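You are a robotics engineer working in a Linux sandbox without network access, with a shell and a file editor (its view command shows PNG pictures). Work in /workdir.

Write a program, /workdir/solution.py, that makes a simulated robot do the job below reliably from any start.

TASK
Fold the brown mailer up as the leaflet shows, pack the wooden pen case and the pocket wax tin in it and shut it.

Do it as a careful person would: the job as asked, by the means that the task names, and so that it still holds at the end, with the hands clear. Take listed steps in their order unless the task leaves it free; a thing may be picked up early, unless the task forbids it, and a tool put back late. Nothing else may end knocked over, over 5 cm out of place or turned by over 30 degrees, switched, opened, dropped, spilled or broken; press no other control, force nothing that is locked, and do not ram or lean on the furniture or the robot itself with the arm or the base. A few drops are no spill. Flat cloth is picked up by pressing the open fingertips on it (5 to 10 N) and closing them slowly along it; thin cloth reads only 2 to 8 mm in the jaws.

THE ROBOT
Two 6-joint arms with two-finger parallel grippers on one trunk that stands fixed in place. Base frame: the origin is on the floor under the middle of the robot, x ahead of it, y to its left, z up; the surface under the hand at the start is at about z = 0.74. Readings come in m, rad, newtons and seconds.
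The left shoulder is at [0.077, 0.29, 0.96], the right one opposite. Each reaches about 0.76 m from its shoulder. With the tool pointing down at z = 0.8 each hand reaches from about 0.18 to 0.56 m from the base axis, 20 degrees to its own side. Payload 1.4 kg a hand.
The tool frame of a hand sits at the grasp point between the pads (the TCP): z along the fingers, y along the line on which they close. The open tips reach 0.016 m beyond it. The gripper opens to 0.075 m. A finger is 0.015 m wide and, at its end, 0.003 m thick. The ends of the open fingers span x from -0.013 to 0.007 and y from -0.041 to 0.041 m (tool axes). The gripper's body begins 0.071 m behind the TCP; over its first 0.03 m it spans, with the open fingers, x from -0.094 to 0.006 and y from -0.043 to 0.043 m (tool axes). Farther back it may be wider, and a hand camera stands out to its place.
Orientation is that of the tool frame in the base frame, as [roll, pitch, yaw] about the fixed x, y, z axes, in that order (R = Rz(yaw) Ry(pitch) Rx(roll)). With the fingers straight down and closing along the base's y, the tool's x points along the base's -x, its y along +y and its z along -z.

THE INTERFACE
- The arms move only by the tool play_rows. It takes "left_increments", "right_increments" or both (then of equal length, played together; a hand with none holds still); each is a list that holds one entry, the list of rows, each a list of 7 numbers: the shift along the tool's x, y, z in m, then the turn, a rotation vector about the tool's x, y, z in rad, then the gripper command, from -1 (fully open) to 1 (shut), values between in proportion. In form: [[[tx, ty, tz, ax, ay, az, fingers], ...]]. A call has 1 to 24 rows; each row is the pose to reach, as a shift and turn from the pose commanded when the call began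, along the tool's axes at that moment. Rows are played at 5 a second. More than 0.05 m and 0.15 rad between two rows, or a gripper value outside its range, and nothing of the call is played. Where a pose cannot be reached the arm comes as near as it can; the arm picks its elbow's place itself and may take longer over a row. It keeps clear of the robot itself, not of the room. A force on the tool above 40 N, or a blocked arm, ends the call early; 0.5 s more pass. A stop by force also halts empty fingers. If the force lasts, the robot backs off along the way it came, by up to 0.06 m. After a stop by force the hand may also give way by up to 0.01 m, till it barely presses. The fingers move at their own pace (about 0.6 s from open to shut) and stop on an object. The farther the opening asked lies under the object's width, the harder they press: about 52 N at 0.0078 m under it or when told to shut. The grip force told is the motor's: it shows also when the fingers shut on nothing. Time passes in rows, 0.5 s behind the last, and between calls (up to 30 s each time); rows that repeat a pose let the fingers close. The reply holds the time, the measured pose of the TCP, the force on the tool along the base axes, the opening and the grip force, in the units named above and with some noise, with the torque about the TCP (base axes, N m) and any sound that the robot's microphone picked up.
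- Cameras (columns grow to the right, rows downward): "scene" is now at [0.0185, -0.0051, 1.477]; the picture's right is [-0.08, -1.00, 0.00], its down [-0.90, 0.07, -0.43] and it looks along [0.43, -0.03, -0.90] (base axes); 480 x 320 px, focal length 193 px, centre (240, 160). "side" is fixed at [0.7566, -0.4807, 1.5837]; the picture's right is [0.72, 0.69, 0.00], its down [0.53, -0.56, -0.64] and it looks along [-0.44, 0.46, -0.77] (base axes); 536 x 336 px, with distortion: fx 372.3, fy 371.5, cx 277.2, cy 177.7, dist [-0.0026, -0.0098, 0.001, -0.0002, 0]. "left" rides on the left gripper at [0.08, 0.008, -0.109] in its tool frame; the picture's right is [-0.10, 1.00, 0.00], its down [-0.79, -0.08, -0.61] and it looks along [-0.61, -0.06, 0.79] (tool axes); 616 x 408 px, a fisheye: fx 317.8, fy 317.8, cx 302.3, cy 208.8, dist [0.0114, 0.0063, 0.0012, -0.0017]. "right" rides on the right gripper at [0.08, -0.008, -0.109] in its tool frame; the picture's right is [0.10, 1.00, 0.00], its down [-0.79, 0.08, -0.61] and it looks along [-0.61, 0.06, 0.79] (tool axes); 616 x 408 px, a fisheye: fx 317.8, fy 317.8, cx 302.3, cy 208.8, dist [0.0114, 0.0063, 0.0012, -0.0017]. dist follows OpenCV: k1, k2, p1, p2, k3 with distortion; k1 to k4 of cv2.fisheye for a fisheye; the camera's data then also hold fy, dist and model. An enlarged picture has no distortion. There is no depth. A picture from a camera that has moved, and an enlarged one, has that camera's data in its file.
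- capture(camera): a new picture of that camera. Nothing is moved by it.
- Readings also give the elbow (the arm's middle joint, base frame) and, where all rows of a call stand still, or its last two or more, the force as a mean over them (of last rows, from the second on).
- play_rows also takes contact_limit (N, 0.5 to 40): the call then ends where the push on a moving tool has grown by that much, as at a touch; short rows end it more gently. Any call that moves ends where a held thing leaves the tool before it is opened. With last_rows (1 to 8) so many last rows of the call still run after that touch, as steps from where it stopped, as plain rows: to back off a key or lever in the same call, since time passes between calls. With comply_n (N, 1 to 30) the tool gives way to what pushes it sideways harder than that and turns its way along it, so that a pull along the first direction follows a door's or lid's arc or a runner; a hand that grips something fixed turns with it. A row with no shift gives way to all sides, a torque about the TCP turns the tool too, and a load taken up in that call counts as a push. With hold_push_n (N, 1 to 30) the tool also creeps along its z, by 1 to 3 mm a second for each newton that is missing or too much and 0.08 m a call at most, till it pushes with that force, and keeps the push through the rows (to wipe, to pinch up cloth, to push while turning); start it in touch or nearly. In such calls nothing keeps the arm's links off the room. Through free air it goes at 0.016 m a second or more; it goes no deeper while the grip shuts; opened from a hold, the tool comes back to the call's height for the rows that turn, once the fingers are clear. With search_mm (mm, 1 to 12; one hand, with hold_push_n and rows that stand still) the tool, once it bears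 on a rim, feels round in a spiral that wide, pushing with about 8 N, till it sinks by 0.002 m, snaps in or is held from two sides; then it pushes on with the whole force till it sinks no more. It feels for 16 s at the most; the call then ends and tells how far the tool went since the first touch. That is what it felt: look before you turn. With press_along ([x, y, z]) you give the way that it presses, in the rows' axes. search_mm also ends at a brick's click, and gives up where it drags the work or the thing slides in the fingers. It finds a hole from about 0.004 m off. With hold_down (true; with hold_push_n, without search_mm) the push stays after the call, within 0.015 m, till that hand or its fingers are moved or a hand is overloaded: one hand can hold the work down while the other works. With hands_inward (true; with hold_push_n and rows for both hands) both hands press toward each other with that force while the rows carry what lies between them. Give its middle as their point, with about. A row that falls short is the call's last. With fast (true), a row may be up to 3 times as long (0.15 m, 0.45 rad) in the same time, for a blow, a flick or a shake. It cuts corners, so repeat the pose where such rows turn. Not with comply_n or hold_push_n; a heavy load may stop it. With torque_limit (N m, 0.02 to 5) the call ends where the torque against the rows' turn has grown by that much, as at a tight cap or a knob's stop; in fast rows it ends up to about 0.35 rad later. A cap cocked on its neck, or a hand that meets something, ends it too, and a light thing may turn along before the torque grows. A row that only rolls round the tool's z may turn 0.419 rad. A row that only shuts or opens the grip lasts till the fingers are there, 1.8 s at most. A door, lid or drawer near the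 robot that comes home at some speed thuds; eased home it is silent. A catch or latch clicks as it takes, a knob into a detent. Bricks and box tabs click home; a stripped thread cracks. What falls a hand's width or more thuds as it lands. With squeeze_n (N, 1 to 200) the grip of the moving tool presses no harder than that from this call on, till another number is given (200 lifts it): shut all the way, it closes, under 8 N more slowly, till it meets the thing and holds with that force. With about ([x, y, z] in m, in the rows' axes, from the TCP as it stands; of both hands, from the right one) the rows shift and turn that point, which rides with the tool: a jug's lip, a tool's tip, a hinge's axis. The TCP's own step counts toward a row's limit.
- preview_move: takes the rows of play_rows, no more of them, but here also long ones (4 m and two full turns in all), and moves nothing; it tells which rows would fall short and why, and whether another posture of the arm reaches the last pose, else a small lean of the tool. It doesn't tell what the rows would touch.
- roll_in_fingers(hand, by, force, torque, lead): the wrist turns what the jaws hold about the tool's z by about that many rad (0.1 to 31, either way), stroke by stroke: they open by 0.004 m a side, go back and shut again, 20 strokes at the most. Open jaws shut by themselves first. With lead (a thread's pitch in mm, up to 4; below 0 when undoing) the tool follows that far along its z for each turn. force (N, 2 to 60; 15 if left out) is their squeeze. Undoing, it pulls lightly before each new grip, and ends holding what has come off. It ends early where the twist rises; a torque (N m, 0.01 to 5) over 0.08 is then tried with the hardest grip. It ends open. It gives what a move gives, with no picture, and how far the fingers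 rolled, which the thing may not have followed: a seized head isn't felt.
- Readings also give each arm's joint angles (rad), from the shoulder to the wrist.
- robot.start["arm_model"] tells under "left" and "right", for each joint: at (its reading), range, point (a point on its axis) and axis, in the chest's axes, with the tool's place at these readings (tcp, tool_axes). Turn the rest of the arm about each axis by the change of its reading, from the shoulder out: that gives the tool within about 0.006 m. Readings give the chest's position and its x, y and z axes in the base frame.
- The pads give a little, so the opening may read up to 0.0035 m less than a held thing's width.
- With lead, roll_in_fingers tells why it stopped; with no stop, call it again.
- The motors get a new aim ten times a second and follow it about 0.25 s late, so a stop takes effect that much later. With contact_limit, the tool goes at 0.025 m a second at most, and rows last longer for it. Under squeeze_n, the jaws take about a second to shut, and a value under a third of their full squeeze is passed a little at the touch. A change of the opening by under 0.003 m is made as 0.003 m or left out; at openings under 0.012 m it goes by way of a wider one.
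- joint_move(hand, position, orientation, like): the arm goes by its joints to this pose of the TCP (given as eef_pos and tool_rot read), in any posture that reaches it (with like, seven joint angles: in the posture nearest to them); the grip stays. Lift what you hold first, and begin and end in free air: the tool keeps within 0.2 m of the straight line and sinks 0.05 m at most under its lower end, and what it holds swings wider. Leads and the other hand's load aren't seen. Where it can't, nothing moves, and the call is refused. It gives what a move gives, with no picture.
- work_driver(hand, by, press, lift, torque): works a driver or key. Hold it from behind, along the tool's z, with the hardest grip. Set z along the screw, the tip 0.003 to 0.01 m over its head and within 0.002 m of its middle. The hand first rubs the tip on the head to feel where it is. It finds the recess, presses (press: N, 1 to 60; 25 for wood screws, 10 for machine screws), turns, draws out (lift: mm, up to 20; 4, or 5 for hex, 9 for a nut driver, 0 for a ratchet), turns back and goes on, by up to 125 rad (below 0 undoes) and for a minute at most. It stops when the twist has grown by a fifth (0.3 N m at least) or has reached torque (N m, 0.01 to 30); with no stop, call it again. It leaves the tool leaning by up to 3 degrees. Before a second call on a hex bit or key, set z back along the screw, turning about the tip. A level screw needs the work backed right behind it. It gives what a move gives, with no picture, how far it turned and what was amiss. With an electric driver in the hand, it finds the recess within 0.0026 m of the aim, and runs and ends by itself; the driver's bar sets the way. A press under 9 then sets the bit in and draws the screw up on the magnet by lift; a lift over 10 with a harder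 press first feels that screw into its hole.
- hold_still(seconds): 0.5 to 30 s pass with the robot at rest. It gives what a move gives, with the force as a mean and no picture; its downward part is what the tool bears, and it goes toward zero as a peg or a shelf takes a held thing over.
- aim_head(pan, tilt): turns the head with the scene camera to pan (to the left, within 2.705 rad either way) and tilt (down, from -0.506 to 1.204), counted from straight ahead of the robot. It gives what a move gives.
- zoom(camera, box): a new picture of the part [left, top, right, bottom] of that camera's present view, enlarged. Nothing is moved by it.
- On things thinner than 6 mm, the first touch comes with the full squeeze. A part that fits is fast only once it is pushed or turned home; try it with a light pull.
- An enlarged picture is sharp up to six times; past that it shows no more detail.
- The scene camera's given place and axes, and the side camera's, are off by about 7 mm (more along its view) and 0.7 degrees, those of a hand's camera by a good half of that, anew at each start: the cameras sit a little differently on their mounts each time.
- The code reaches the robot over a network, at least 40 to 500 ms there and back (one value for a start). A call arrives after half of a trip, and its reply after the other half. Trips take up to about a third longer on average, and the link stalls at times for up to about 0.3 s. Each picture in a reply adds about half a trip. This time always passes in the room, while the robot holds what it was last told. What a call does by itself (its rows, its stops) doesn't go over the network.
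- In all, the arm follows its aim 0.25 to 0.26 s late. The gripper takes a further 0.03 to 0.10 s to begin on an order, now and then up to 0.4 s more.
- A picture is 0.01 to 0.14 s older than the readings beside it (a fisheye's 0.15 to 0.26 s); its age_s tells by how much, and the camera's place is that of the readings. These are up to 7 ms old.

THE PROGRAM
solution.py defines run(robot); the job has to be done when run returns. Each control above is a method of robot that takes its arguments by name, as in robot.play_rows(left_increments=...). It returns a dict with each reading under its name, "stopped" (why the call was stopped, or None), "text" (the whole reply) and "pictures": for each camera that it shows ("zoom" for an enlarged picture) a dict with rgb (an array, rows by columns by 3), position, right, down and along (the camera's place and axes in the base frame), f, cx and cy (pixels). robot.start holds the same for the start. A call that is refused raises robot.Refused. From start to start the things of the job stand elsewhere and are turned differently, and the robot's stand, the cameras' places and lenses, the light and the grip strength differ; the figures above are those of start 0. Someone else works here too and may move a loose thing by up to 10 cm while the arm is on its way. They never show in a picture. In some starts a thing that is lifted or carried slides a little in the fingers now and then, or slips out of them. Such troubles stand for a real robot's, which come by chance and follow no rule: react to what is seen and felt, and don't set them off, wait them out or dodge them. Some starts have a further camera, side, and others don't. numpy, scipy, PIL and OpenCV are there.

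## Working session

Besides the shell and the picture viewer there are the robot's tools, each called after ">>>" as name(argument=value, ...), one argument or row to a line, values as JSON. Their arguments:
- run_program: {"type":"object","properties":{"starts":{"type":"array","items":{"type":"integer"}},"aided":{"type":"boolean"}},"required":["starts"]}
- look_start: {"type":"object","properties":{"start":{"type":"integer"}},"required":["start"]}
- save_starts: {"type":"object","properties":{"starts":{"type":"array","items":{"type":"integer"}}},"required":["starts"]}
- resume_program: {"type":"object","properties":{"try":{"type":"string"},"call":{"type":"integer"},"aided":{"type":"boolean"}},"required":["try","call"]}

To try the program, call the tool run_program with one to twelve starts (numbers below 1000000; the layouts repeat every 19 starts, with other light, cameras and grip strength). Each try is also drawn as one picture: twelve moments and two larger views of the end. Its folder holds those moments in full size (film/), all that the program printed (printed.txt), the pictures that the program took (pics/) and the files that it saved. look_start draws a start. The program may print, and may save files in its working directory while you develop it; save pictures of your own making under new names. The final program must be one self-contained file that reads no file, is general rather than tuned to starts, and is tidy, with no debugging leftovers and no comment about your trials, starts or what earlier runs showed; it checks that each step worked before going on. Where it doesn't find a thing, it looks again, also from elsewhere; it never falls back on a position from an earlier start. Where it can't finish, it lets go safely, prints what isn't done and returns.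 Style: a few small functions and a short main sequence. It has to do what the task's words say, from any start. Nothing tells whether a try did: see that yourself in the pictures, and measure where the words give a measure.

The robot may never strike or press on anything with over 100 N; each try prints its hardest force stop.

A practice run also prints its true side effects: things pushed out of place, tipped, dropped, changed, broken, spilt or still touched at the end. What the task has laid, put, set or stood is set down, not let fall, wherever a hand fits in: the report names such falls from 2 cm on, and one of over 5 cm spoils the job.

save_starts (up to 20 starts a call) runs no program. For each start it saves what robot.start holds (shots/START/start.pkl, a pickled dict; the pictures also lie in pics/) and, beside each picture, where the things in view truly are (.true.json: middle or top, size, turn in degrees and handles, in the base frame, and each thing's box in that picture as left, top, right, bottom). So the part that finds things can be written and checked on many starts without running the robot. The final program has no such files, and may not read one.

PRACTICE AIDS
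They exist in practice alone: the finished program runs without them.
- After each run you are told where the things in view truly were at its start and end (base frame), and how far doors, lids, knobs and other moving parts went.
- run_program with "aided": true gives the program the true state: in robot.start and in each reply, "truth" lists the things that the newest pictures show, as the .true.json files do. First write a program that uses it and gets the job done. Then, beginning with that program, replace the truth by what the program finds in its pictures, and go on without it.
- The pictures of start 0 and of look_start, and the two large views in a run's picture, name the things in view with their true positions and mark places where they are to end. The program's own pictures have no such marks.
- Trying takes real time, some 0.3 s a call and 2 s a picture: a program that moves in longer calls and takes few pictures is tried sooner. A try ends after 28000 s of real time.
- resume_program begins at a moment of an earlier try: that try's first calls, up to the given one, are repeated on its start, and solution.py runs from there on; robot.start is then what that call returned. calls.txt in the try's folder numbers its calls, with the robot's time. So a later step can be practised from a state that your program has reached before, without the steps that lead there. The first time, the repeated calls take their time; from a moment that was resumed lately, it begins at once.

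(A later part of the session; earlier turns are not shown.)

```bash
cd /workdir; cat src/geo.py src/kin.py src/cam.py src/box.py src/rig.py
```

```text
"""Folds the mailer in the leaflet's order, packs the pen case and the tin, and shuts the lid.

Lengths are in mm and angles in degrees (joint angles in rad). The mailer's frame lies on the table under the middle
of its floor: X runs along the box to the right, Y from the front wall toward the lid, Z up.
"""
import re

import cv2
import numpy as np
from scipy.optimize import least_squares
from scipy.spatial.transform import Rotation


# ---------------------------------------------------------------- geometry

def unit(v):
    return np.asarray(v, float) / np.linalg.norm(v)


def rot(axis, deg):
    axis = np.eye(3)['xyz'.index(axis)] if isinstance(axis, str) else unit(axis)
    return cv2.Rodrigues(np.radians(deg) * axis)[0]


def rotvec(R):
    return Rotation.from_matrix(R).as_rotvec()


def pose(p=(0, 0, 0), R=np.eye(3)):
    T = np.eye(4)
    T[:3, :3], T[:3, 3] = R, p
    return T


def inv(T):
    return pose(-T[:3, :3].T @ T[:3, 3], T[:3, :3].T)


def apply(T, P):
    return np.asarray(P, float) @ T[:3, :3].T + T[:3, 3]


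def about(point, axis, deg):
    R = rot(axis, deg)
    return pose(point - R @ point, R)


def nudge(x):
    return pose(x[:3], cv2.Rodrigues(np.radians(x[3:6]))[0])


def slide(x):
    return pose([x[0], x[1], 0], rot('z', x[2]))


def heading(T):
    return np.degrees(np.arctan2(T[1, 0], T[0, 0]))


def gap(A, B):
    return np.linalg.norm(B[:3, 3] - A[:3, 3]), np.degrees(np.linalg.norm(rotvec(A[:3, :3].T @ B[:3, :3])))


def between(A, B, u):
    turn = cv2.Rodrigues(u * rotvec(A[:3, :3].T @ B[:3, :3]))[0]
    return pose(A[:3, 3] + u * (B[:3, 3] - A[:3, 3]), A[:3, :3] @ turn)


def steps(A, B, mm, deg):
    """Poses from A (left out) to B that lie no farther apart than this."""
    d, a = gap(A, B)
    n = int(max(d / mm, a / deg)) + 1
    return [between(A, B, (k + 1) / n) for k in range(n)]
# ---------------------------------------------------------------- the arms
# Hand poses are those of the fingertips: the tool frame, moved forward to the fingers' end.

SIDE = {'left': 1, 'right': -1}
TIP = pose([0, 0, 16])
Q_LOW = np.array([-2.583, -1.535, 0.035, -1.535, 0.035, -2.059])
Q_HIGH = np.array([3.019, 2.059, 3.054, 1.535, 3.106, 2.059])
FRICTION = np.array([7, 23, 16, 22, 22, 26]) / 1000
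SAG = np.array([0, 3, 4, 0, 0, 0]) / 1000
LEANS = [(np.cos(a), np.sin(a), 0) for a in np.arange(8) * np.pi / 4] + [(0, 0, 1), (0, 0, -1)]
STIFFNESS = np.array([80, 80, 80, 40, 10, 10]) * 1000


def joints(side, T):
    """Joint angles (elbow up) for the hand pose T; a pose beyond reach gives a stretched elbow."""
    R = T[:3, :3]
    w = T[:3, 3] - R @ [44, 0, 182.3] - [60, 300 * side, 960]
    swing = np.arctan2(w[1], w[0])
    back = rot('z', -np.degrees(swing))
    z = back @ R[:, 2]
    pitch, yaw = (np.arctan2(-z[2], z[0]) + np.pi / 2) % (2 * np.pi) - np.pi / 2, np.arcsin(np.clip(z[1], -1, 1))
    r, h = np.hypot(w[0], w[1]) - 20 - 74 * np.cos(pitch), w[2] + 74 * np.sin(pitch)
    a, b = 264, np.hypot(245, 60)
    d = np.clip(np.hypot(r, h), a - b + 0.01, a + b - 0.01)
    upper = np.arctan2(h, r) + np.arccos((a * a + d * d - b * b) / (2 * a * d))
    fore = upper - np.pi + np.arccos((a * a + b * b - d * d) / (2 * a * b)) - np.arctan2(60, 245)
    y = (back.T @ rot('y', np.degrees(pitch)) @ rot('z', np.degrees(yaw))).T @ R[:, 1]
    return np.array([-side * swing, np.pi / 2 - upper, upper - fore, pitch + fore, np.pi / 2 + side * yaw,
                     -side * np.arctan2(y[2], y[1])])


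def margin(side, T):
    """How far (rad) the pose stays from the joint limits and from the stretched elbow."""
    q = joints(side, T)
    short = gap(forward(side, q)[0], T)[0] if q[2] < 0.3 else 0
    return min((q - Q_LOW).min(), (Q_HIGH - q).min(), q[2] - 0.3 - short / 100)


def reachable(side, T):
    """The pose T, leaned about the fingertips just so far that the arm reaches it with some room."""
    for _ in range(30):
        if margin(side, T) > 0.1:
            break
        T = max((T @ nudge([0, 0, 0, *turn]) for turn in LEANS), key=lambda T: margin(side, T))
    return T


def forward(side, q):
    """Hand pose and its 6 x 6 Jacobian at these joint angles."""
    points = np.array([[60, 0, 0], [80, 0, 0], [80, 0, 264], [325, 0, 324], [399, 0, 324], [434, 0, 324]])
    axes = np.array([[0, 0, -side], [0, 1, 0], [0, 1, 0], [0, 1, 0], [0, 0, side], [-side, 0, 0]])
    T, lines = pose([0, 300 * side, 960]), []
    for p, a, turn in zip(points, axes, np.degrees(q) - [0, 0, 90, 0, 90, 0]):
        lines.append((apply(T, p), T[:3, :3] @ a))
        T = T @ about(p, a, turn)
    T = T @ pose([581.3, 0, 280], rot('y', 90))
    return T, np.array([[*np.cross(a, T[:3, 3] - p), *a] for p, a in lines]).T
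# ---------------------------------------------------------------- pictures

class View:
    """One picture with its camera: T is the camera's pose (x right, y down, z along)."""

    def __init__(self, pic):
        self.rgb = np.asarray(pic['rgb'], np.float32)
        axes = Rotation.from_matrix(np.array([pic['right'], pic['down'], pic['along']]).T).as_matrix()
        self.T = pose(np.array(pic['position']) * 1000, axes)
        self.f = np.array([pic['f'], pic.get('fy', pic['f'])])
        self.c = np.array([pic['cx'], pic['cy']]) - 0.5
        self.k = np.array(pic['dist']) if pic.get('model') == 'fisheye' else None

    def pixels(self, P, T=None):
        q = apply(inv(self.T if T is None else T), P)
        if self.k is None:
            return self.c + self.f * q[..., :2] / np.maximum(q[..., 2:], 1)
        r = np.linalg.norm(q[..., :2], axis=-1, keepdims=True) + 1e-9
        a = np.arctan2(r, q[..., 2:])
        return self.c + self.f * q[..., :2] / r * a * np.polyval([*self.k[::-1], 1], a * a)

    def inside(self, uv, rim=2):
        h, w = self.rgb.shape[:2]
        return (uv[..., 0] > rim) & (uv[..., 0] < w - 1 - rim) & (uv[..., 1] > rim) & (uv[..., 1] < h - 1 - rim)

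    def sample(self, uv):
        uv = uv.astype(np.float32)
        return cv2.remap(self.rgb, uv[..., 0], uv[..., 1], cv2.INTER_LINEAR, borderMode=cv2.BORDER_REPLICATE)
# ---------------------------------------------------------------- the mailer

TABLE = 740
# Right half of the flat blank's outline.
HALF = np.array([(0, -108.5), (5, -110), (9, -114), (10.5, -119), (98.5, -119), (98.5, -117.3), (126.5, -115.4),
                 (151.6, -101), (151.5, -64), (148.5, -60.5), (151, -59), (163, -59), (163, -55), (228.6, -52),
                 (228.6, 52), (163, 55), (163, 59), (151, 59), (148.5, 60.5), (151.5, 64), (151.5, 101), (126.5, 115.3),
                 (98.5, 117.3), (98.5, 120), (91, 120), (91, 122), (97, 123), (108, 128), (119.8, 138.2),
                 (130.7, 153.2), (142, 169.3), (142, 207), (91, 224.6), (91, 232), (85.3, 232), (85.3, 267),
                 (83.8, 274.5), (79.5, 281), (73, 285.5), (65.3, 287), (0, 287)])
OUTLINE = np.r_[HALF, HALF[-2:0:-1] * [-1, 1]]


def both_halves(half):
    return half + [(-x, y) for x, y in half[::-1]]


def make_panels():
    """Each panel's parent, a point on its crease, the crease's axis and its convex outline in the flat blank."""
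    ear = [(97.3, 60.5), (148.5, 60.5), (151.5, 64), (151.5, 101), (126.5, 115.3), (97.3, 117.3)]
    panels = {'floor': (None, 0, 0, both_halves([(100.7, -57.5), (100.7, 57.5)])),
              'front': ('floor', (0, -57.5), (-1, 0), both_halves([(98.5, -119), (98.5, -57.5)])),
              'back': ('floor', (0, 57.5), (1, 0), both_halves([(98.5, 57.5), (98.5, 119)])),
              'lid': ('back', (0, 118.6), (1, 0), both_halves([(91, 118.6), (91, 231)])),
              'tuck': ('lid', (0, 230), (1, 0), both_halves([(85.3, 230), (85.3, 267), (83.8, 274.5), (79.5, 281),
                                                             (73, 285.5), (65.3, 287)]))}
    for end, u in (('left', -1), ('right', 1)):
        for name, parent, shape in (
                ('front ear', 'front', [(x, -y) for x, y in ear]), ('back ear', 'back', ear),
                ('outer', 'floor', [(100.7, -59), (162.5, -59), (162.5, 59), (100.7, 59)]),
                ('top', end + ' outer', [(161.8, -55), (168.8, -55), (168.8, 55), (161.8, 55)]),
                ('inner', end + ' top', [(168.8, -55), (228.6, -52), (228.6, 52), (168.8, 55)]),
                ('wing', 'lid', [(89.5, 122), (97, 123), (108, 128), (119.8, 138.2), (142, 169.3), (142, 207),
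                                 (89.5, 225)])):
            panels[f'{end} {name}'] = parent, (u * shape[0][0], 0), (0, -u), [(u * x, y) for x, y in shape]
    return panels


PANELS = make_panels()


def folded(name, angles):
    """Where the creases' angles put this panel: from the flat blank's coordinates to the mailer's frame."""
    parent, point, axis, _ = PANELS[name]
    if parent is None:
        return np.eye(4)
    return folded(parent, angles) @ about(np.array([*point, 1.5]), [*axis, 0], angles.get(name, 0))
# ---------------------------------------------------------------- moving the arms

class Trouble(Exception):
    """A step did not go as it should."""


class Arm:
    """One arm: where it is meant to be (aim), and the command that gets a soft arm with friction there."""

    def __init__(self, name, reply):
        self.name, self.side, self.u = name, SIDE[name], -SIDE[name]
        self.zero, self.mount, self.width = np.zeros(6), np.eye(4), 75
        self.note(reply)
        self.restart()

    def restart(self):
        self.lead, self.trim = np.zeros((2, 6))
        self.force, self.point = np.zeros((2, 3))
        self.sent, self.aim, self.q = self.read @ inv(TIP), self.now(), self.joints_now()

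    def note(self, reply):
        R = Rotation.from_euler('xyz', reply[self.name + '_tool_rot']).as_matrix()
        self.read = pose(np.array(reply[self.name + '_eef_pos']) * 1000, R) @ TIP
        self.opening = reply[self.name + '_width'] * 1000

    def joints_now(self):
        return joints(self.side, self.read) + self.zero

    def now(self):
        return forward(self.side, self.joints_now())[0]

    def command(self, T, force=None, width=None):
        """The row (pose, width) that takes the hand to T, pushing with its force and leaning into each joint's
        friction."""
        self.force = self.force if force is None else force
        self.width = self.width if width is None else width
        T = reachable(self.side, T)
        q = joints(self.side, T)
        q += forward(self.side, q)[1].T @ np.r_[self.force, np.cross(T[:3, :3] @ self.point, self.force)] / STIFFNESS
        lead = np.clip(self.lead + (q - self.q) / 0.002, -1, 1)
        self.trim *= np.clip(1 - abs(lead - self.lead) / 2, 0, 1) * np.exp(-abs(q - self.q) / 0.5)
        self.aim, self.q, self.lead = T, q, lead
        q = np.clip(q - self.zero + lead * FRICTION - SAG + self.trim, Q_LOW + 0.01, Q_HIGH - 0.01)
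        return forward(self.side, q)[0] @ inv(TIP), self.width

    def line(self, *goals, pace=35):
        """Poses from the present aim through the goals, a row apart."""
        return [T for A, B in zip([self.aim, *goals], goals) for T in steps(A, B, pace, min(pace / 2.2, 7.5))]

    def miss(self):
        """How far the worse fingertip is from its aim."""
        tips = [[0, 20, 0], [0, -20, 0], [0, 0, -30]]
        return np.linalg.norm(apply(self.now(), tips) - apply(self.aim, tips), axis=1).max()

    def correct(self):
        error = joints(self.side, self.aim) - self.joints_now()
        off = abs(error) > [0.002, 0.002, 0.002, 0.003, 0.004, 0.008]
        short = off & (error * self.lead > 0)
        self.trim = np.where(short, self.trim + error, np.where(off, 0, self.trim)).clip(-0.09, 0.09)
        self.lead = np.where(off, np.sign(error), self.lead)


class Rig:
    """The robot, with what is known of the mailer: its pose (box) and the angles of its creases."""

    def __init__(self, robot):
        self.robot = robot
        self.left, self.right = self.arms = [Arm(name, robot.start) for name in SIDE]
        self.box, self.angles = np.eye(4), {}

    def call(self, control, **arguments):
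        reply = getattr(self.robot, control)(**arguments)
        for arm in self.arms:
            if arm.name + '_eef_pos' in reply:
                arm.note(reply)
        return reply

    def other(self, arm):
        return self.left if arm is self.right else self.right

    def play(self, paths, **options):
        """Plays one path for each arm, together. A path's entries are poses, or (pose, force, width)."""
        n = max(map(len, paths.values()))
        rows = [[arm.command(*e) if isinstance(e, tuple) else arm.command(e) for e in (path + path[-1:] * n)[:n]]
                for arm, path in paths.items()]
        self.send(list(paths), list(zip(*rows)), options)

    def send(self, arms, goals, options):
        """Sends goals, each a (pose, width) for every arm, in rows and calls of a size that the robot takes."""
        rows = [[(arm.sent, arm.width) for arm in arms]]
        for goal in goals:
            pairs = [(A, B, width) for (A, _), (B, width) in zip(rows[-1], goal)]
            n = max(len(steps(A, B, 49, 8.5)) for A, B, _ in pairs)
            rows += [[(between(A, B, (k + 1) / n), width) for A, B, width in pairs] for k in range(n)]
        for i in range(1, len(rows), 24):
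            increments = {}
            for arm, part in zip(arms, zip(*rows[i:i + 24])):
                moves = [(inv(arm.sent) @ T, 1 - width / 37.5) for T, width in part]
                increments[arm.name + '_increments'] = [
                    [np.r_[T[:3, 3] / 1000, rotvec(T[:3, :3]), grip].tolist() for T, grip in moves]]
                arm.sent = part[-1][0]
            reply = self.call('play_rows', **increments, **options)
            if 'left the tool' in str(reply['stopped']):
                idle = [(arm, arm.sent) for arm in self.arms if arm not in arms]
                for arm in self.arms:
                    arm.sent = arm.read @ inv(TIP)
                for arm, T in idle:
                    self.send([arm], [[(T, arm.width)]], {})
                return self.send(arms, rows[i + int(re.search(r'row (\d+)', reply['stopped'])[1]) - 1:], options)
            if reply['stopped'] or 'out of reach' in reply['text']:
                for arm in self.arms if reply['stopped'] else arms:
                    arm.restart()
                raise Trouble(reply['stopped'] or 'a pose was out of reach')

    def go(self, arm, *goals, pace=35, width=None, **options):
        arm.width = arm.width if width is None else width
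        self.play({arm: arm.line(*goals, pace=pace)}, **options)

    def settle(self, arm, within=1.5, tries=3):
        for _ in range(tries):
            if arm.miss() > within:
                arm.correct()
                self.play({arm: [arm.aim] * 2})

    def grip(self, arm, width, force=200):
        self.go(arm, arm.aim, width=width, squeeze_n=force)

    def press(self, arm, newtons, point=(0, 0, 0)):
        arm.force, arm.point = np.array([0, 0, -newtons], float), np.array(point, float)
        self.play({arm: [arm.aim] * 2})

    def at(self, p, R, tip=(0, 0, 0)):
        """The hand pose with this point of the hand at p; p and R are in the mailer's frame."""
        return self.box @ pose(p, R) @ pose(-np.array(tip))
```

```bash
cd /workdir; cat src/fold.py src/pack.py src/lid.py
```

```text
# ---------------------------------------------------------------- folding

UP = np.array([0, 0, 1.0])


def held(rig, arm, inward=0, ahead=0, spin=0):
    """A hand's orientation in the mailer's frame, squared to the mailer. With all three zero its fingers point down
    and close from side to side, and its camera faces the robot. Spin turns the camera outward; then the fingers tilt
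    away from the robot and toward the other hand."""
    square = rot('z', -90 * round(heading(rig.box) / 90))
    return square @ rot('x', -arm.side * inward) @ rot('y', -ahead) @ rot('z', -arm.side * spin) @ DOWN


def raised(T, mm):
    return pose([0, 0, mm]) @ T


def drawn_back(T, mm):
    return T @ pose([0, 0, -mm])


def parked(arm):
    return pose([290, 400 * arm.side, 930], DOWN)


def park(rig, *arms):
    rig.play({arm: arm.line(parked(arm), pace=42) for arm in arms})


def let_up(rig, *arms, height=25):
    for arm in arms:
        arm.force = np.zeros(3)
    rig.play({arm: arm.line(raised(arm.aim, 3), raised(arm.aim, height), pace=12) for arm in arms})


def crease_axes(name):
    """A flat panel's crease: its axis, and the level direction that leads from it out across the panel."""
    axis = np.array([*PANELS[name][2], 0.0])
    return axis, np.cross(UP, axis)


def lowest(R, y=0):
    """The corner of the fingertip that meets the table first."""
    return np.array([np.interp(R[2, 0], [-0.1, 0.1], [6, -4]), y, 0])


def pad(R, width, way):
    """The tip of the pad of that finger which lies this way from the other."""
    return np.array([1, width / 2 * np.sign(R[:, 1] @ way), 0])


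def on(name, angles, p):
    return apply(folded(name, angles), p)


def drag(rig, goal):
    """Slides the flat blank toward this pose under one fingertip of each hand."""
    centre = np.array([0, 20, 3])
    turn = (heading(goal) - heading(rig.box) + 180) % 360 - 180
    shift = apply(goal, centre) - apply(rig.box, centre)
    share = min(1, 52 / (abs(turn) + 1e-6), 130 / (np.linalg.norm(shift) + 1e-6))
    turn, shift = 1.15 * share * turn, 1.15 * share * shift

    def tip(arm, u):
        spin = rot('z', (u - 0.5) * turn)
        return pose(apply(rig.box, centre) + u * shift + spin @ [0, 108 * arm.side, 0],
                    rot('z', (u - 0.5) * turn / 2) @ rot('x', -18 * arm.side) @ rot('z', -50 * arm.side) @ DOWN)

    for arm in rig.arms:
        arm.width = 0
    rig.play({arm: arm.line(raised(tip(arm, 0), 60), raised(tip(arm, 0), 12), pace=42) for arm in rig.arms})
    rig.play({arm: arm.line(tip(arm, 0), pace=6) for arm in rig.arms})
    for arm in rig.arms:
        arm.force = -5 * UP
    paths = {}
    for arm in rig.arms:
        path = [tip(arm, u) for u in np.linspace(0, 1, 16)]
        lag = 20 * unit(path[-1][:3, 3] - path[-2][:3, 3])
        paths[arm] = path[:1] + path + [pose(lag * u) @ path[-1] for u in (0.35, 0.7, 1, 1, 0.5, 0)]
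    rig.play(paths)
    for arm in rig.arms: show(rig, arm, 'dragged')
    let_up(rig, *rig.arms)


def pry(rig, arm, name, edge, R, lean=45, newtons=26, squeeze=16):
    """Lifts a flat flap. One fingertip presses the card down beyond the crease; the other stands on the table, grips
    the flap's edge and takes it up as the hand leans in."""
    axis, out = crease_axes(name)
    R = rot(axis, -3.5) @ R
    tip = lowest(R, -37 * np.sign(R[:, 1] @ out))
    spot = np.array([*edge, 0]) - 68 * out
    rig.go(arm, rig.at(spot + 70 * UP, R, tip), rig.at(spot + 12 * UP, R, tip), width=75, squeeze_n=squeeze)
    rig.settle(arm); show(rig, arm, 'over')
    rig.go(arm, rig.at(spot + 3 * UP, R, tip), pace=5)
    rig.press(arm, newtons / 2, tip * [1, -0.3, 1])
    rig.press(arm, newtons, tip * [1, 0.25, 1]); show(rig, arm, 'pressed')
    rig.grip(arm, 0, squeeze); show(rig, arm, 'gripped')
    for share in (0.5, 0.75):
        rig.press(arm, newtons, tip * [1, share, 1])
    if arm.opening < 52:
        raise Trouble('missed the edge')
    arm.point = tip = tip * [1, arm.opening / 75, 1]
    p = apply(inv(rig.box) @ arm.aim, tip)
    rig.go(arm, *[rig.at(p, rot(axis, a) @ R, tip) for a in np.linspace(0, lean, 13)[1:]]); show(rig, arm, 'lean')
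    if arm.opening < 42:
        raise Trouble('lost the edge')
    rig.grip(arm, min(arm.opening + 10, 75))
    rig.press(arm, 3, tip)
    let_up(rig, arm, height=50); show(rig, arm, 'open')


def hold(rig, arm, spot, R, newtons=18):
    """Presses the card down on the table with shut fingers."""
    tip = lowest(R)
    T = raised(rig.at(spot, R, tip), 11)
    rig.go(arm, raised(T, 110), T, width=0)
    rig.settle(arm, 2)
    rig.go(arm, raised(T, -10), pace=5)
    rig.press(arm, newtons, tip); show(rig, arm, 'hold')


def push(rig, name, angles, spot, R, newtons, off=0):
    """A row in which the shut fingertips push on this spot of a panel's outer face."""
    M = folded(name, {**rig.angles, **angles})
    p = apply(M, [*spot, -2.5 - off])
    return rig.at([*p[:2], max(p[2], 6)], R), newtons * (rig.box @ M)[:3, 2]


def trace(rig, arm, rows, parts=4, tag=''):
    for part in np.array_split(np.arange(len(rows)), parts):
        rig.play({arm: [rows[i] for i in part]}); show(rig, arm, tag)


def bearing(rig, arm, name):
    """The angle to which the fingertips have pushed this wall."""
    axis, out = crease_axes(name)
    p = apply(inv(rig.box), arm.now()[:3, 3]) - [*PANELS[name][1], 1.5]
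    return np.degrees(np.arctan2(p[2], p @ out))


def overbend(rig, arm, name, row, target, give):
    """Leans on a wall till it has reached the target, and stays there while the crease sets."""
    newtons = 9
    for _ in range(6):
        rig.play({arm: [row(target, newtons)] * 2}); show(rig, arm, 'bend %.0f %.0f' % (newtons, bearing(rig, arm, name)))
        short = target - bearing(rig, arm, name)
        if short < 1.5:
            break
        newtons = min(newtons + short / give, 26)
    rig.play({arm: [row(target, 0.7 * newtons)]})
    rig.call('hold_still', seconds=10); show(rig, arm, 'dwell')


def crease_front(rig, arm, x, target=146):
    """The fingers slide under the pried front wall and fold it far over, so that it springs back to upright."""
    def row(a, newtons=0, r=46):
        R = held(rig, arm, np.interp(a, [35, 130], [58, 30]), 5)
        return push(rig, 'front', {'front': a}, (x, -57.5 - r), R, newtons)

    rig.go(arm, raised(row(0, r=80)[0], 70), row(0, r=80)[0], width=0)
    rig.settle(arm); show(rig, arm, 'before')
    rig.go(arm, row(0, r=42)[0], pace=10); show(rig, arm, 'under')
    trace(rig, arm, [row(a, min(a / 6, 7)) for a in np.linspace(12, target, 24)], 2, 'front')
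    overbend(rig, arm, 'front', row, target, 1.2)
    trace(rig, arm, [row(a) for a in np.linspace(target, 60, 10)], 1, 'out')
    rig.go(arm, pose(-rig.box[:3, 1] * 30) @ raised(arm.aim, 40), pace=20)


def crease_back(rig, arm, x, target=146):
    """The fingers slide under the pried tuck and lift the lid, then fold the back wall far over."""
    def lift(a, y=215, newtons=2.0):
        R = held(rig, arm, np.interp(a, [20, 100], [58, 45]), 5)
        return push(rig, 'lid', {'back': a, 'lid': min(a / 3, 9)}, (x, y), R, newtons)

    def row(a, newtons=0):
        R = held(rig, arm, np.interp(a, [80, 150], [58, 35]), 5)
        return push(rig, 'back', {'back': a}, (x, 57.5 + 46), R, newtons)

    rig.go(arm, raised(lift(0, 305)[0], 70), lift(0, 305)[0], width=0)
    rig.settle(arm); show(rig, arm, 'before')
    rig.go(arm, lift(0, 262)[0], pace=10); show(rig, arm, 'under')
    trace(rig, arm, [lift(a, np.interp(a, [3, 30], [255, 200])) for a in np.linspace(3, 105, 20)], 2, 'lid')
    trace(rig, arm, [lift(a, 200, 0) for a in np.linspace(95, 25, 9)], 1, 'out')
    rig.go(arm, row(35)[0], pace=15); show(rig, arm, 'under')
    trace(rig, arm, [row(a, np.interp(a, [45, 100, 140], [0, 6, 9])) for a in np.linspace(40, target, 22)], 3, 'back')
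    overbend(rig, arm, 'back', row, target, 0.6)
    show(rig, rig.other(arm))
    trace(rig, arm, [row(a) for a in np.linspace(target, 55, 12)], 1, 'out')
    rig.go(arm, pose(rig.box[:3, 1] * 100) @ arm.aim); show(rig, arm, 'away')


def carry(rig, goal):
    """Takes the mailer by its front wall and slides it toward this pose, as far as one grip allows."""
    plans = []
    for arm in rig.arms:
        for u in (-1, 1):
            grip = pose([30 * u, -57.5, 35], rot('z', 90 + 90 * u) @ DOWN)
            path = [B @ grip for B in [rig.box] + steps(rig.box, goal, 12, 5)]
            room = np.minimum.accumulate([margin(arm.side, T) for T in path])
            n = (room > 0.1).sum()
            plans.append((n + min(room[n - 1], 0.9), arm, path[:n], grip))
    _, arm, path, grip = max(plans, key=lambda plan: plan[0])
    rig.go(arm, raised(path[0], 140), raised(path[0], 45), width=45)
    rig.go(arm, path[0], pace=15)
    rig.grip(arm, 0, 30); show(rig, arm, 'gripped')
    rig.go(arm, *[raised(T, 4) for T in path], path[-1]); show(rig, arm, 'carried')
    rig.settle(arm, 3)
    rig.grip(arm, 40)
    rig.box = path[-1] @ inv(grip)
    let_up(rig, arm, height=60); show(rig, arm, 'left')
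    rig.go(arm, raised(arm.aim, 80))
    park(rig, arm)


def turn_ear(rig, arm, wall, target=150):
    """Pushes an ear round into the box, so far that it springs back to square."""
    name, v = f'{arm.name} {wall} ear', 1 if wall == 'back' else -1

    def row(a, newtons=0):
        u = np.interp(a, [80, 150], [0, 1])
        R = held(rig, arm, *((55 - 5 * u, 25, 45 * u) if wall == 'back' else (36 + 10 * u, 24 - 30 * u, 85)))
        return push(rig, name, {name: a}, (139 * arm.u, np.interp(a, [0, 70], [72, 84]) * v), R, newtons)

    start = pose(rig.box[:3, 1] * (37 + 12 * v) * v) @ row(0)[0]
    rig.go(arm, raised(drawn_back(start, 70), 70), drawn_back(start, 70), start, width=0); show(rig, arm, 'before')
    rig.settle(arm, 3); show(rig, arm, 'settled')
    rig.go(arm, row(0)[0], pace=15)
    trace(rig, arm, [row(a, 1.5) for a in np.linspace(5, target, 18)], 3, 'ear')
    show(rig, arm, 'in')
    rig.call('hold_still', seconds=3); show(rig, arm, 'dwell')
    trace(rig, arm, [row(a) for a in np.linspace(target, 45, 9)], 1, 'out')
    rig.go(arm, drawn_back(arm.aim, 70), raised(drawn_back(arm.aim, 70), 70)); show(rig, arm, 'away')


def rock(rig, arm, angle=38):
    """Takes the mailer by its front wall and tips it toward the hand's own end, so that the table bends that side up."""
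    grip = pose([30 * arm.u, -57.5, 28], held(rig, arm, 5, 0, 90))
    path = [rig.box @ about(np.array([100.7 * arm.u, 0, 0]), 'y', a * arm.u) @ grip for a in np.linspace(0, angle, 8)]
    rig.go(arm, raised(path[0], 150), raised(path[0], 50), width=45)
    rig.go(arm, path[0], pace=15)
    rig.grip(arm, 0); show(rig, arm, 'gripped')
    rig.play({arm: [(T, -3 * UP) for T in path + path[-1:] * 4]}); show(rig, arm, 'tipped')
    rig.play({arm: [(T, 0 * UP) for T in path[::-1]]}); show(rig, arm, 'back')
    rig.settle(arm, 2)
    rig.grip(arm, 40)
    rig.go(arm, raised(path[0], 60), raised(path[0], 130), pace=20); show(rig, arm, 'left')


def right_back(rig, arm):
    """Nudges the lid's wing from behind till the back wall stands upright."""
    name, R = arm.name + ' wing', held(rig, arm, 58, 0)
    rows = [push(rig, name, {'back': a}, (125 * arm.u, 185), R, 0)[0] for a in np.linspace(rig.angles['back'] - 10, 94, 8)]
    rig.go(arm, raised(drawn_back(rows[0], 70), 40), drawn_back(rows[0], 70), rows[0], width=0); show(rig, arm, 'behind')
    rig.go(arm, *rows, pace=12)
    rig.settle(arm, 2); show(rig, arm, 'upright')
    rig.go(arm, rows[-3], drawn_back(rows[-3], 80)); show(rig, arm, 'away')


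def roll_side(rig, arm, y=0):
    """Raises a side wall, rolls its inner wall over the ears and pinches the two together."""
    end, inward = arm.name, np.array([-arm.u, 0, 0])

    def row(a, newtons=0, x=213):
        over = np.interp(a, [0, 115, 270], [0, 25, 180])
        top = min(0.65 * over, 90)
        R = held(rig, arm, np.interp(a, [20, 115, 180], [58, 35, 0]), np.interp(a, [20, 115], [5, 25]))
        M = folded(end + ' inner', {end + ' outer': a - over, end + ' top': top, end + ' inner': over - top})
        p = apply(M, [x * arm.u, y, 0])
        width = np.interp(a, [70, 115, 185, 205, 235, 262], [0, 72, 72, 66, 36, 19])
        return rig.at([*p[:2], max(p[2], 6)], R, pad(R, width, inward)), newtons * (rig.box @ M)[:3, 2], width

    rig.go(arm, raised(row(0, x=250)[0], 70), row(0, x=250)[0], width=0)
    rig.settle(arm); show(rig, arm, 'before')
    rig.go(arm, row(0)[0], pace=10); show(rig, arm, 'under')
    trace(rig, arm, [row(a, np.interp(a, [0, 30, 100, 130], [0, 2, 2, 4.5])) for a in np.linspace(6, 185, 36)], 3, 'up')
    save(rig, 'over' + end)
    trace(rig, arm, [row(a, 4.5)[:1] + (-4 * UP, row(a)[2]) for a in np.linspace(190, 262, 12)], 4, 'down')
    rig.grip(arm, 0, 20); show(rig, arm, 'pinched')
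    for newtons in (10, 16, 22, 26):
        rig.press(arm, newtons); show(rig, arm, 'press')
        if 'click' in str(rig.last.get('heard')):
            break
    rig.press(arm, 0)
    rig.grip(arm, 35); show(rig, arm, 'open')
    let_up(rig, arm, height=62); show(rig, arm, 'away')
    save(rig, 'rolled' + end)
    R = held(rig, arm, 10, 20, 0)
    rig.go(arm, rig.at([94.5 * arm.u, 0, 76], R, lowest(R)), width=0, squeeze_n=200)
    rig.settle(arm, 1)
    rig.go(arm, rig.at([94.5 * arm.u, 0, 65], R, lowest(R)), pace=5)
    for newtons in (8, 16):
        rig.press(arm, newtons, lowest(R)); show(rig, arm, 'top')
    let_up(rig, arm, height=70); show(rig, arm, 'away')


def clamp(rig, arm, newtons=6):
    """Holds the mailer down by the finished side wall at the hand's own end."""
    T = rig.at([97.3 * arm.u, -20, 35], held(rig, arm, 0, 25, 0))
    rig.go(arm, raised(T, 110), raised(T, 45), width=40)
    rig.settle(arm, 2)
    rig.go(arm, T, pace=15)
    rig.grip(arm, 0, 30)
    rig.press(arm, newtons); show(rig, arm, 'clamp')


def unclamp(rig, arm):
    rig.press(arm, 0)
    rig.grip(arm, 40)
    let_up(rig, arm, height=70)
# ---------------------------------------------------------------- the pen case and the tin

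def grasp(item, turn, lean, tilt=0):
    """A hand pose round an item's middle, in the item's frame: leaning about the closing line, tilted across it."""
    R = rot('z', turn) @ rot('x', tilt) @ rot('y', -lean) @ DOWN
    return pose([0, 0, 5], R) @ pose([-4, 0, -5 * np.sin(np.radians(lean))])


def move_item(rig, arm, item, goal, grip, width):
    A, B = item @ grip, goal @ grip
    rig.go(arm, raised(A, 130), raised(A, 40), width=75)
    rig.settle(arm, 2)
    rig.go(arm, A, pace=12)
    rig.settle(arm, 2); show(rig, arm, 'round')
    rig.grip(arm, 0, 25); show(rig, arm, 'gripped')
    rig.go(arm, raised(A, 10), raised(A, 35), pose(rig.box[:3, :3] @ [250 * arm.u, -25, 75]) @ B, pose(rig.box[:3, 1] * -15) @ raised(B, 80), raised(B, 75)); show(rig, arm, 'over')
    rig.settle(arm, 2)
    rig.go(arm, raised(B, 6), pace=15)
    rig.settle(arm, 2)
    rig.go(arm, B, pace=4); show(rig, arm, 'down')
    rig.grip(arm, width + 12); show(rig, arm, 'open')
    rig.go(arm, raised(B, 30), pace=10)
# ---------------------------------------------------------------- the lid

def crease_tuck(rig, arm, lean=22):
    """Pinches the tuck from above and folds it toward the lid."""
    R = rot('z', -arm.u * lean) @ np.array([[arm.u, 0, 0], [0, 0, -1], [0, arm.u, 0]])

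    def grip(lid, tuck, r=32):
        return rig.box @ folded('tuck', {**rig.angles, 'lid': lid, 'tuck': tuck}) @ pose([55 * arm.u, 230 + r, 1.5], R)

    lid = rig.angles['lid']
    path = [grip(np.interp(a, [40, 85, 122], [lid, -26, -50]), a) for a in np.linspace(40, 122, 16)]
    start = pose(grip(lid, rig.angles['tuck'])[:3, 3], path[0][:3, :3])
    rig.go(arm, raised(drawn_back(start, 55), 15), drawn_back(start, 55), width=65)
    rig.settle(arm, 3); show(rig, arm, 'over')
    rig.go(arm, start, pace=15)
    rig.grip(arm, 0, 25); show(rig, arm, 'pinched')
    trace(rig, arm, path, 4, 'fold')
    rig.settle(arm, 3); show(rig, arm, 'settled')
    rig.call('hold_still', seconds=8); show(rig, arm, 'dwell')
    rig.play({arm: path[:4:-1]}); show(rig, arm, 'back')
    rig.grip(arm, 60); show(rig, arm, 'open')
    rig.go(arm, drawn_back(arm.aim, 60), raised(drawn_back(arm.aim, 80), 20), pace=20); show(rig, arm, 'away')


def crease_wing(rig, arm, target=160):
    """Pushes a wing round toward the lid, so far that it springs back to square."""
    name = arm.name + ' wing'

    def row(a, newtons=0, off=0):
        R = held(rig, arm, 58, np.interp(a, [60, 150], [0, 35]), 35)
        lid = rig.angles['lid'] + newtons / 4.5 * np.interp(a, [0, 15, 90, 160], [0, 12, 0, -9])
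        return push(rig, name, {name: a, 'lid': lid}, (122 * arm.u, 155), R, newtons, off)

    start = row(0, 0, 22)[0]
    rig.go(arm, raised(drawn_back(start, 70), 60), drawn_back(start, 70), start, width=0)
    rig.settle(arm, 3); show(rig, arm, 'before')
    rig.go(arm, row(0)[0], pace=15)
    trace(rig, arm, [row(a, 4.5) for a in np.linspace(5, target, 24)], 6, 'wing')
    rig.call('hold_still', seconds=8); show(rig, arm, 'dwell')
    trace(rig, arm, [row(a) for a in np.linspace(target, 55, 9)], 1, 'out')
    rig.go(arm, drawn_back(arm.aim, 70)); show(rig, arm, 'away')


def shut_lid(rig, arm, x=25):
    """One fingertip on the tuck brings the lid over; the jaws then hold the tuck bent while it enters the box, and the
    other fingertip presses the lid home."""
    def spots(lid, tuck):
        angles = {**rig.angles, 'lid': lid, 'tuck': tuck}
        return on('tuck', angles, [x * arm.u, 266, -0.5]), on('lid', angles, [x * arm.u, 197, -0.5])

    def row(p, way, ahead, width, force):
        R = rot('x', ahead) @ held(rig, arm, 20, 0, 90)
        return rig.at(p, R, pad(R, width, [0, way, 0]) + lowest(R)), rig.box[:3, :3] @ force, width

    def over(lid):
        tuck = np.interp(lid, [rig.angles['lid'], 30], [rig.angles['tuck'], 122])
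        force = np.interp(lid, [-20, 30], [0.2, 1]) * np.array([0, np.interp(lid, [0, 30], [0, 2.5]), -5.5])
        return row(spots(lid, tuck)[0], -1, np.interp(lid, [-20, 10], [18, 0]), np.interp(lid, [10, 30], [70, 50]), force)

    def bent(lid, u=0, newtons=3):
        front, back = spots(lid, 122)
        d = back - front
        return row(back, 1, (1 - u) * np.degrees(np.arctan2(d[2], d[1])) + 10 * u, (1 - u) * np.linalg.norm(d) + 70 * u, -newtons * UP)

    T = over(rig.angles['lid'])[0]
    rig.go(arm, raised(T, 50), raised(T, 18), width=70, squeeze_n=14)
    rig.settle(arm, 2); show(rig, arm, 'over')
    rig.go(arm, T, pace=8)
    trace(rig, arm, [over(a) for a in np.linspace(rig.angles['lid'], 30, 16)], 4, 'over')
    trace(rig, arm, [bent(a) for a in np.linspace(31, 67, 16)], 4, 'bent')
    trace(rig, arm, [bent(67 + 1 * u, u, 3 + 2 * u) for u in np.linspace(0, 1, 6)], 2, 'open')
    trace(rig, arm, [bent(a, 1, 6) for a in np.linspace(70, 90, 8)], 2, 'down')
    for newtons in (10, 15):
        rig.play({arm: [bent(90, 1, newtons)] * 2}); show(rig, arm, 'home')
    rig.call('hold_still', seconds=10)
    let_up(rig, arm, height=70); show(rig, arm, 'away')
```

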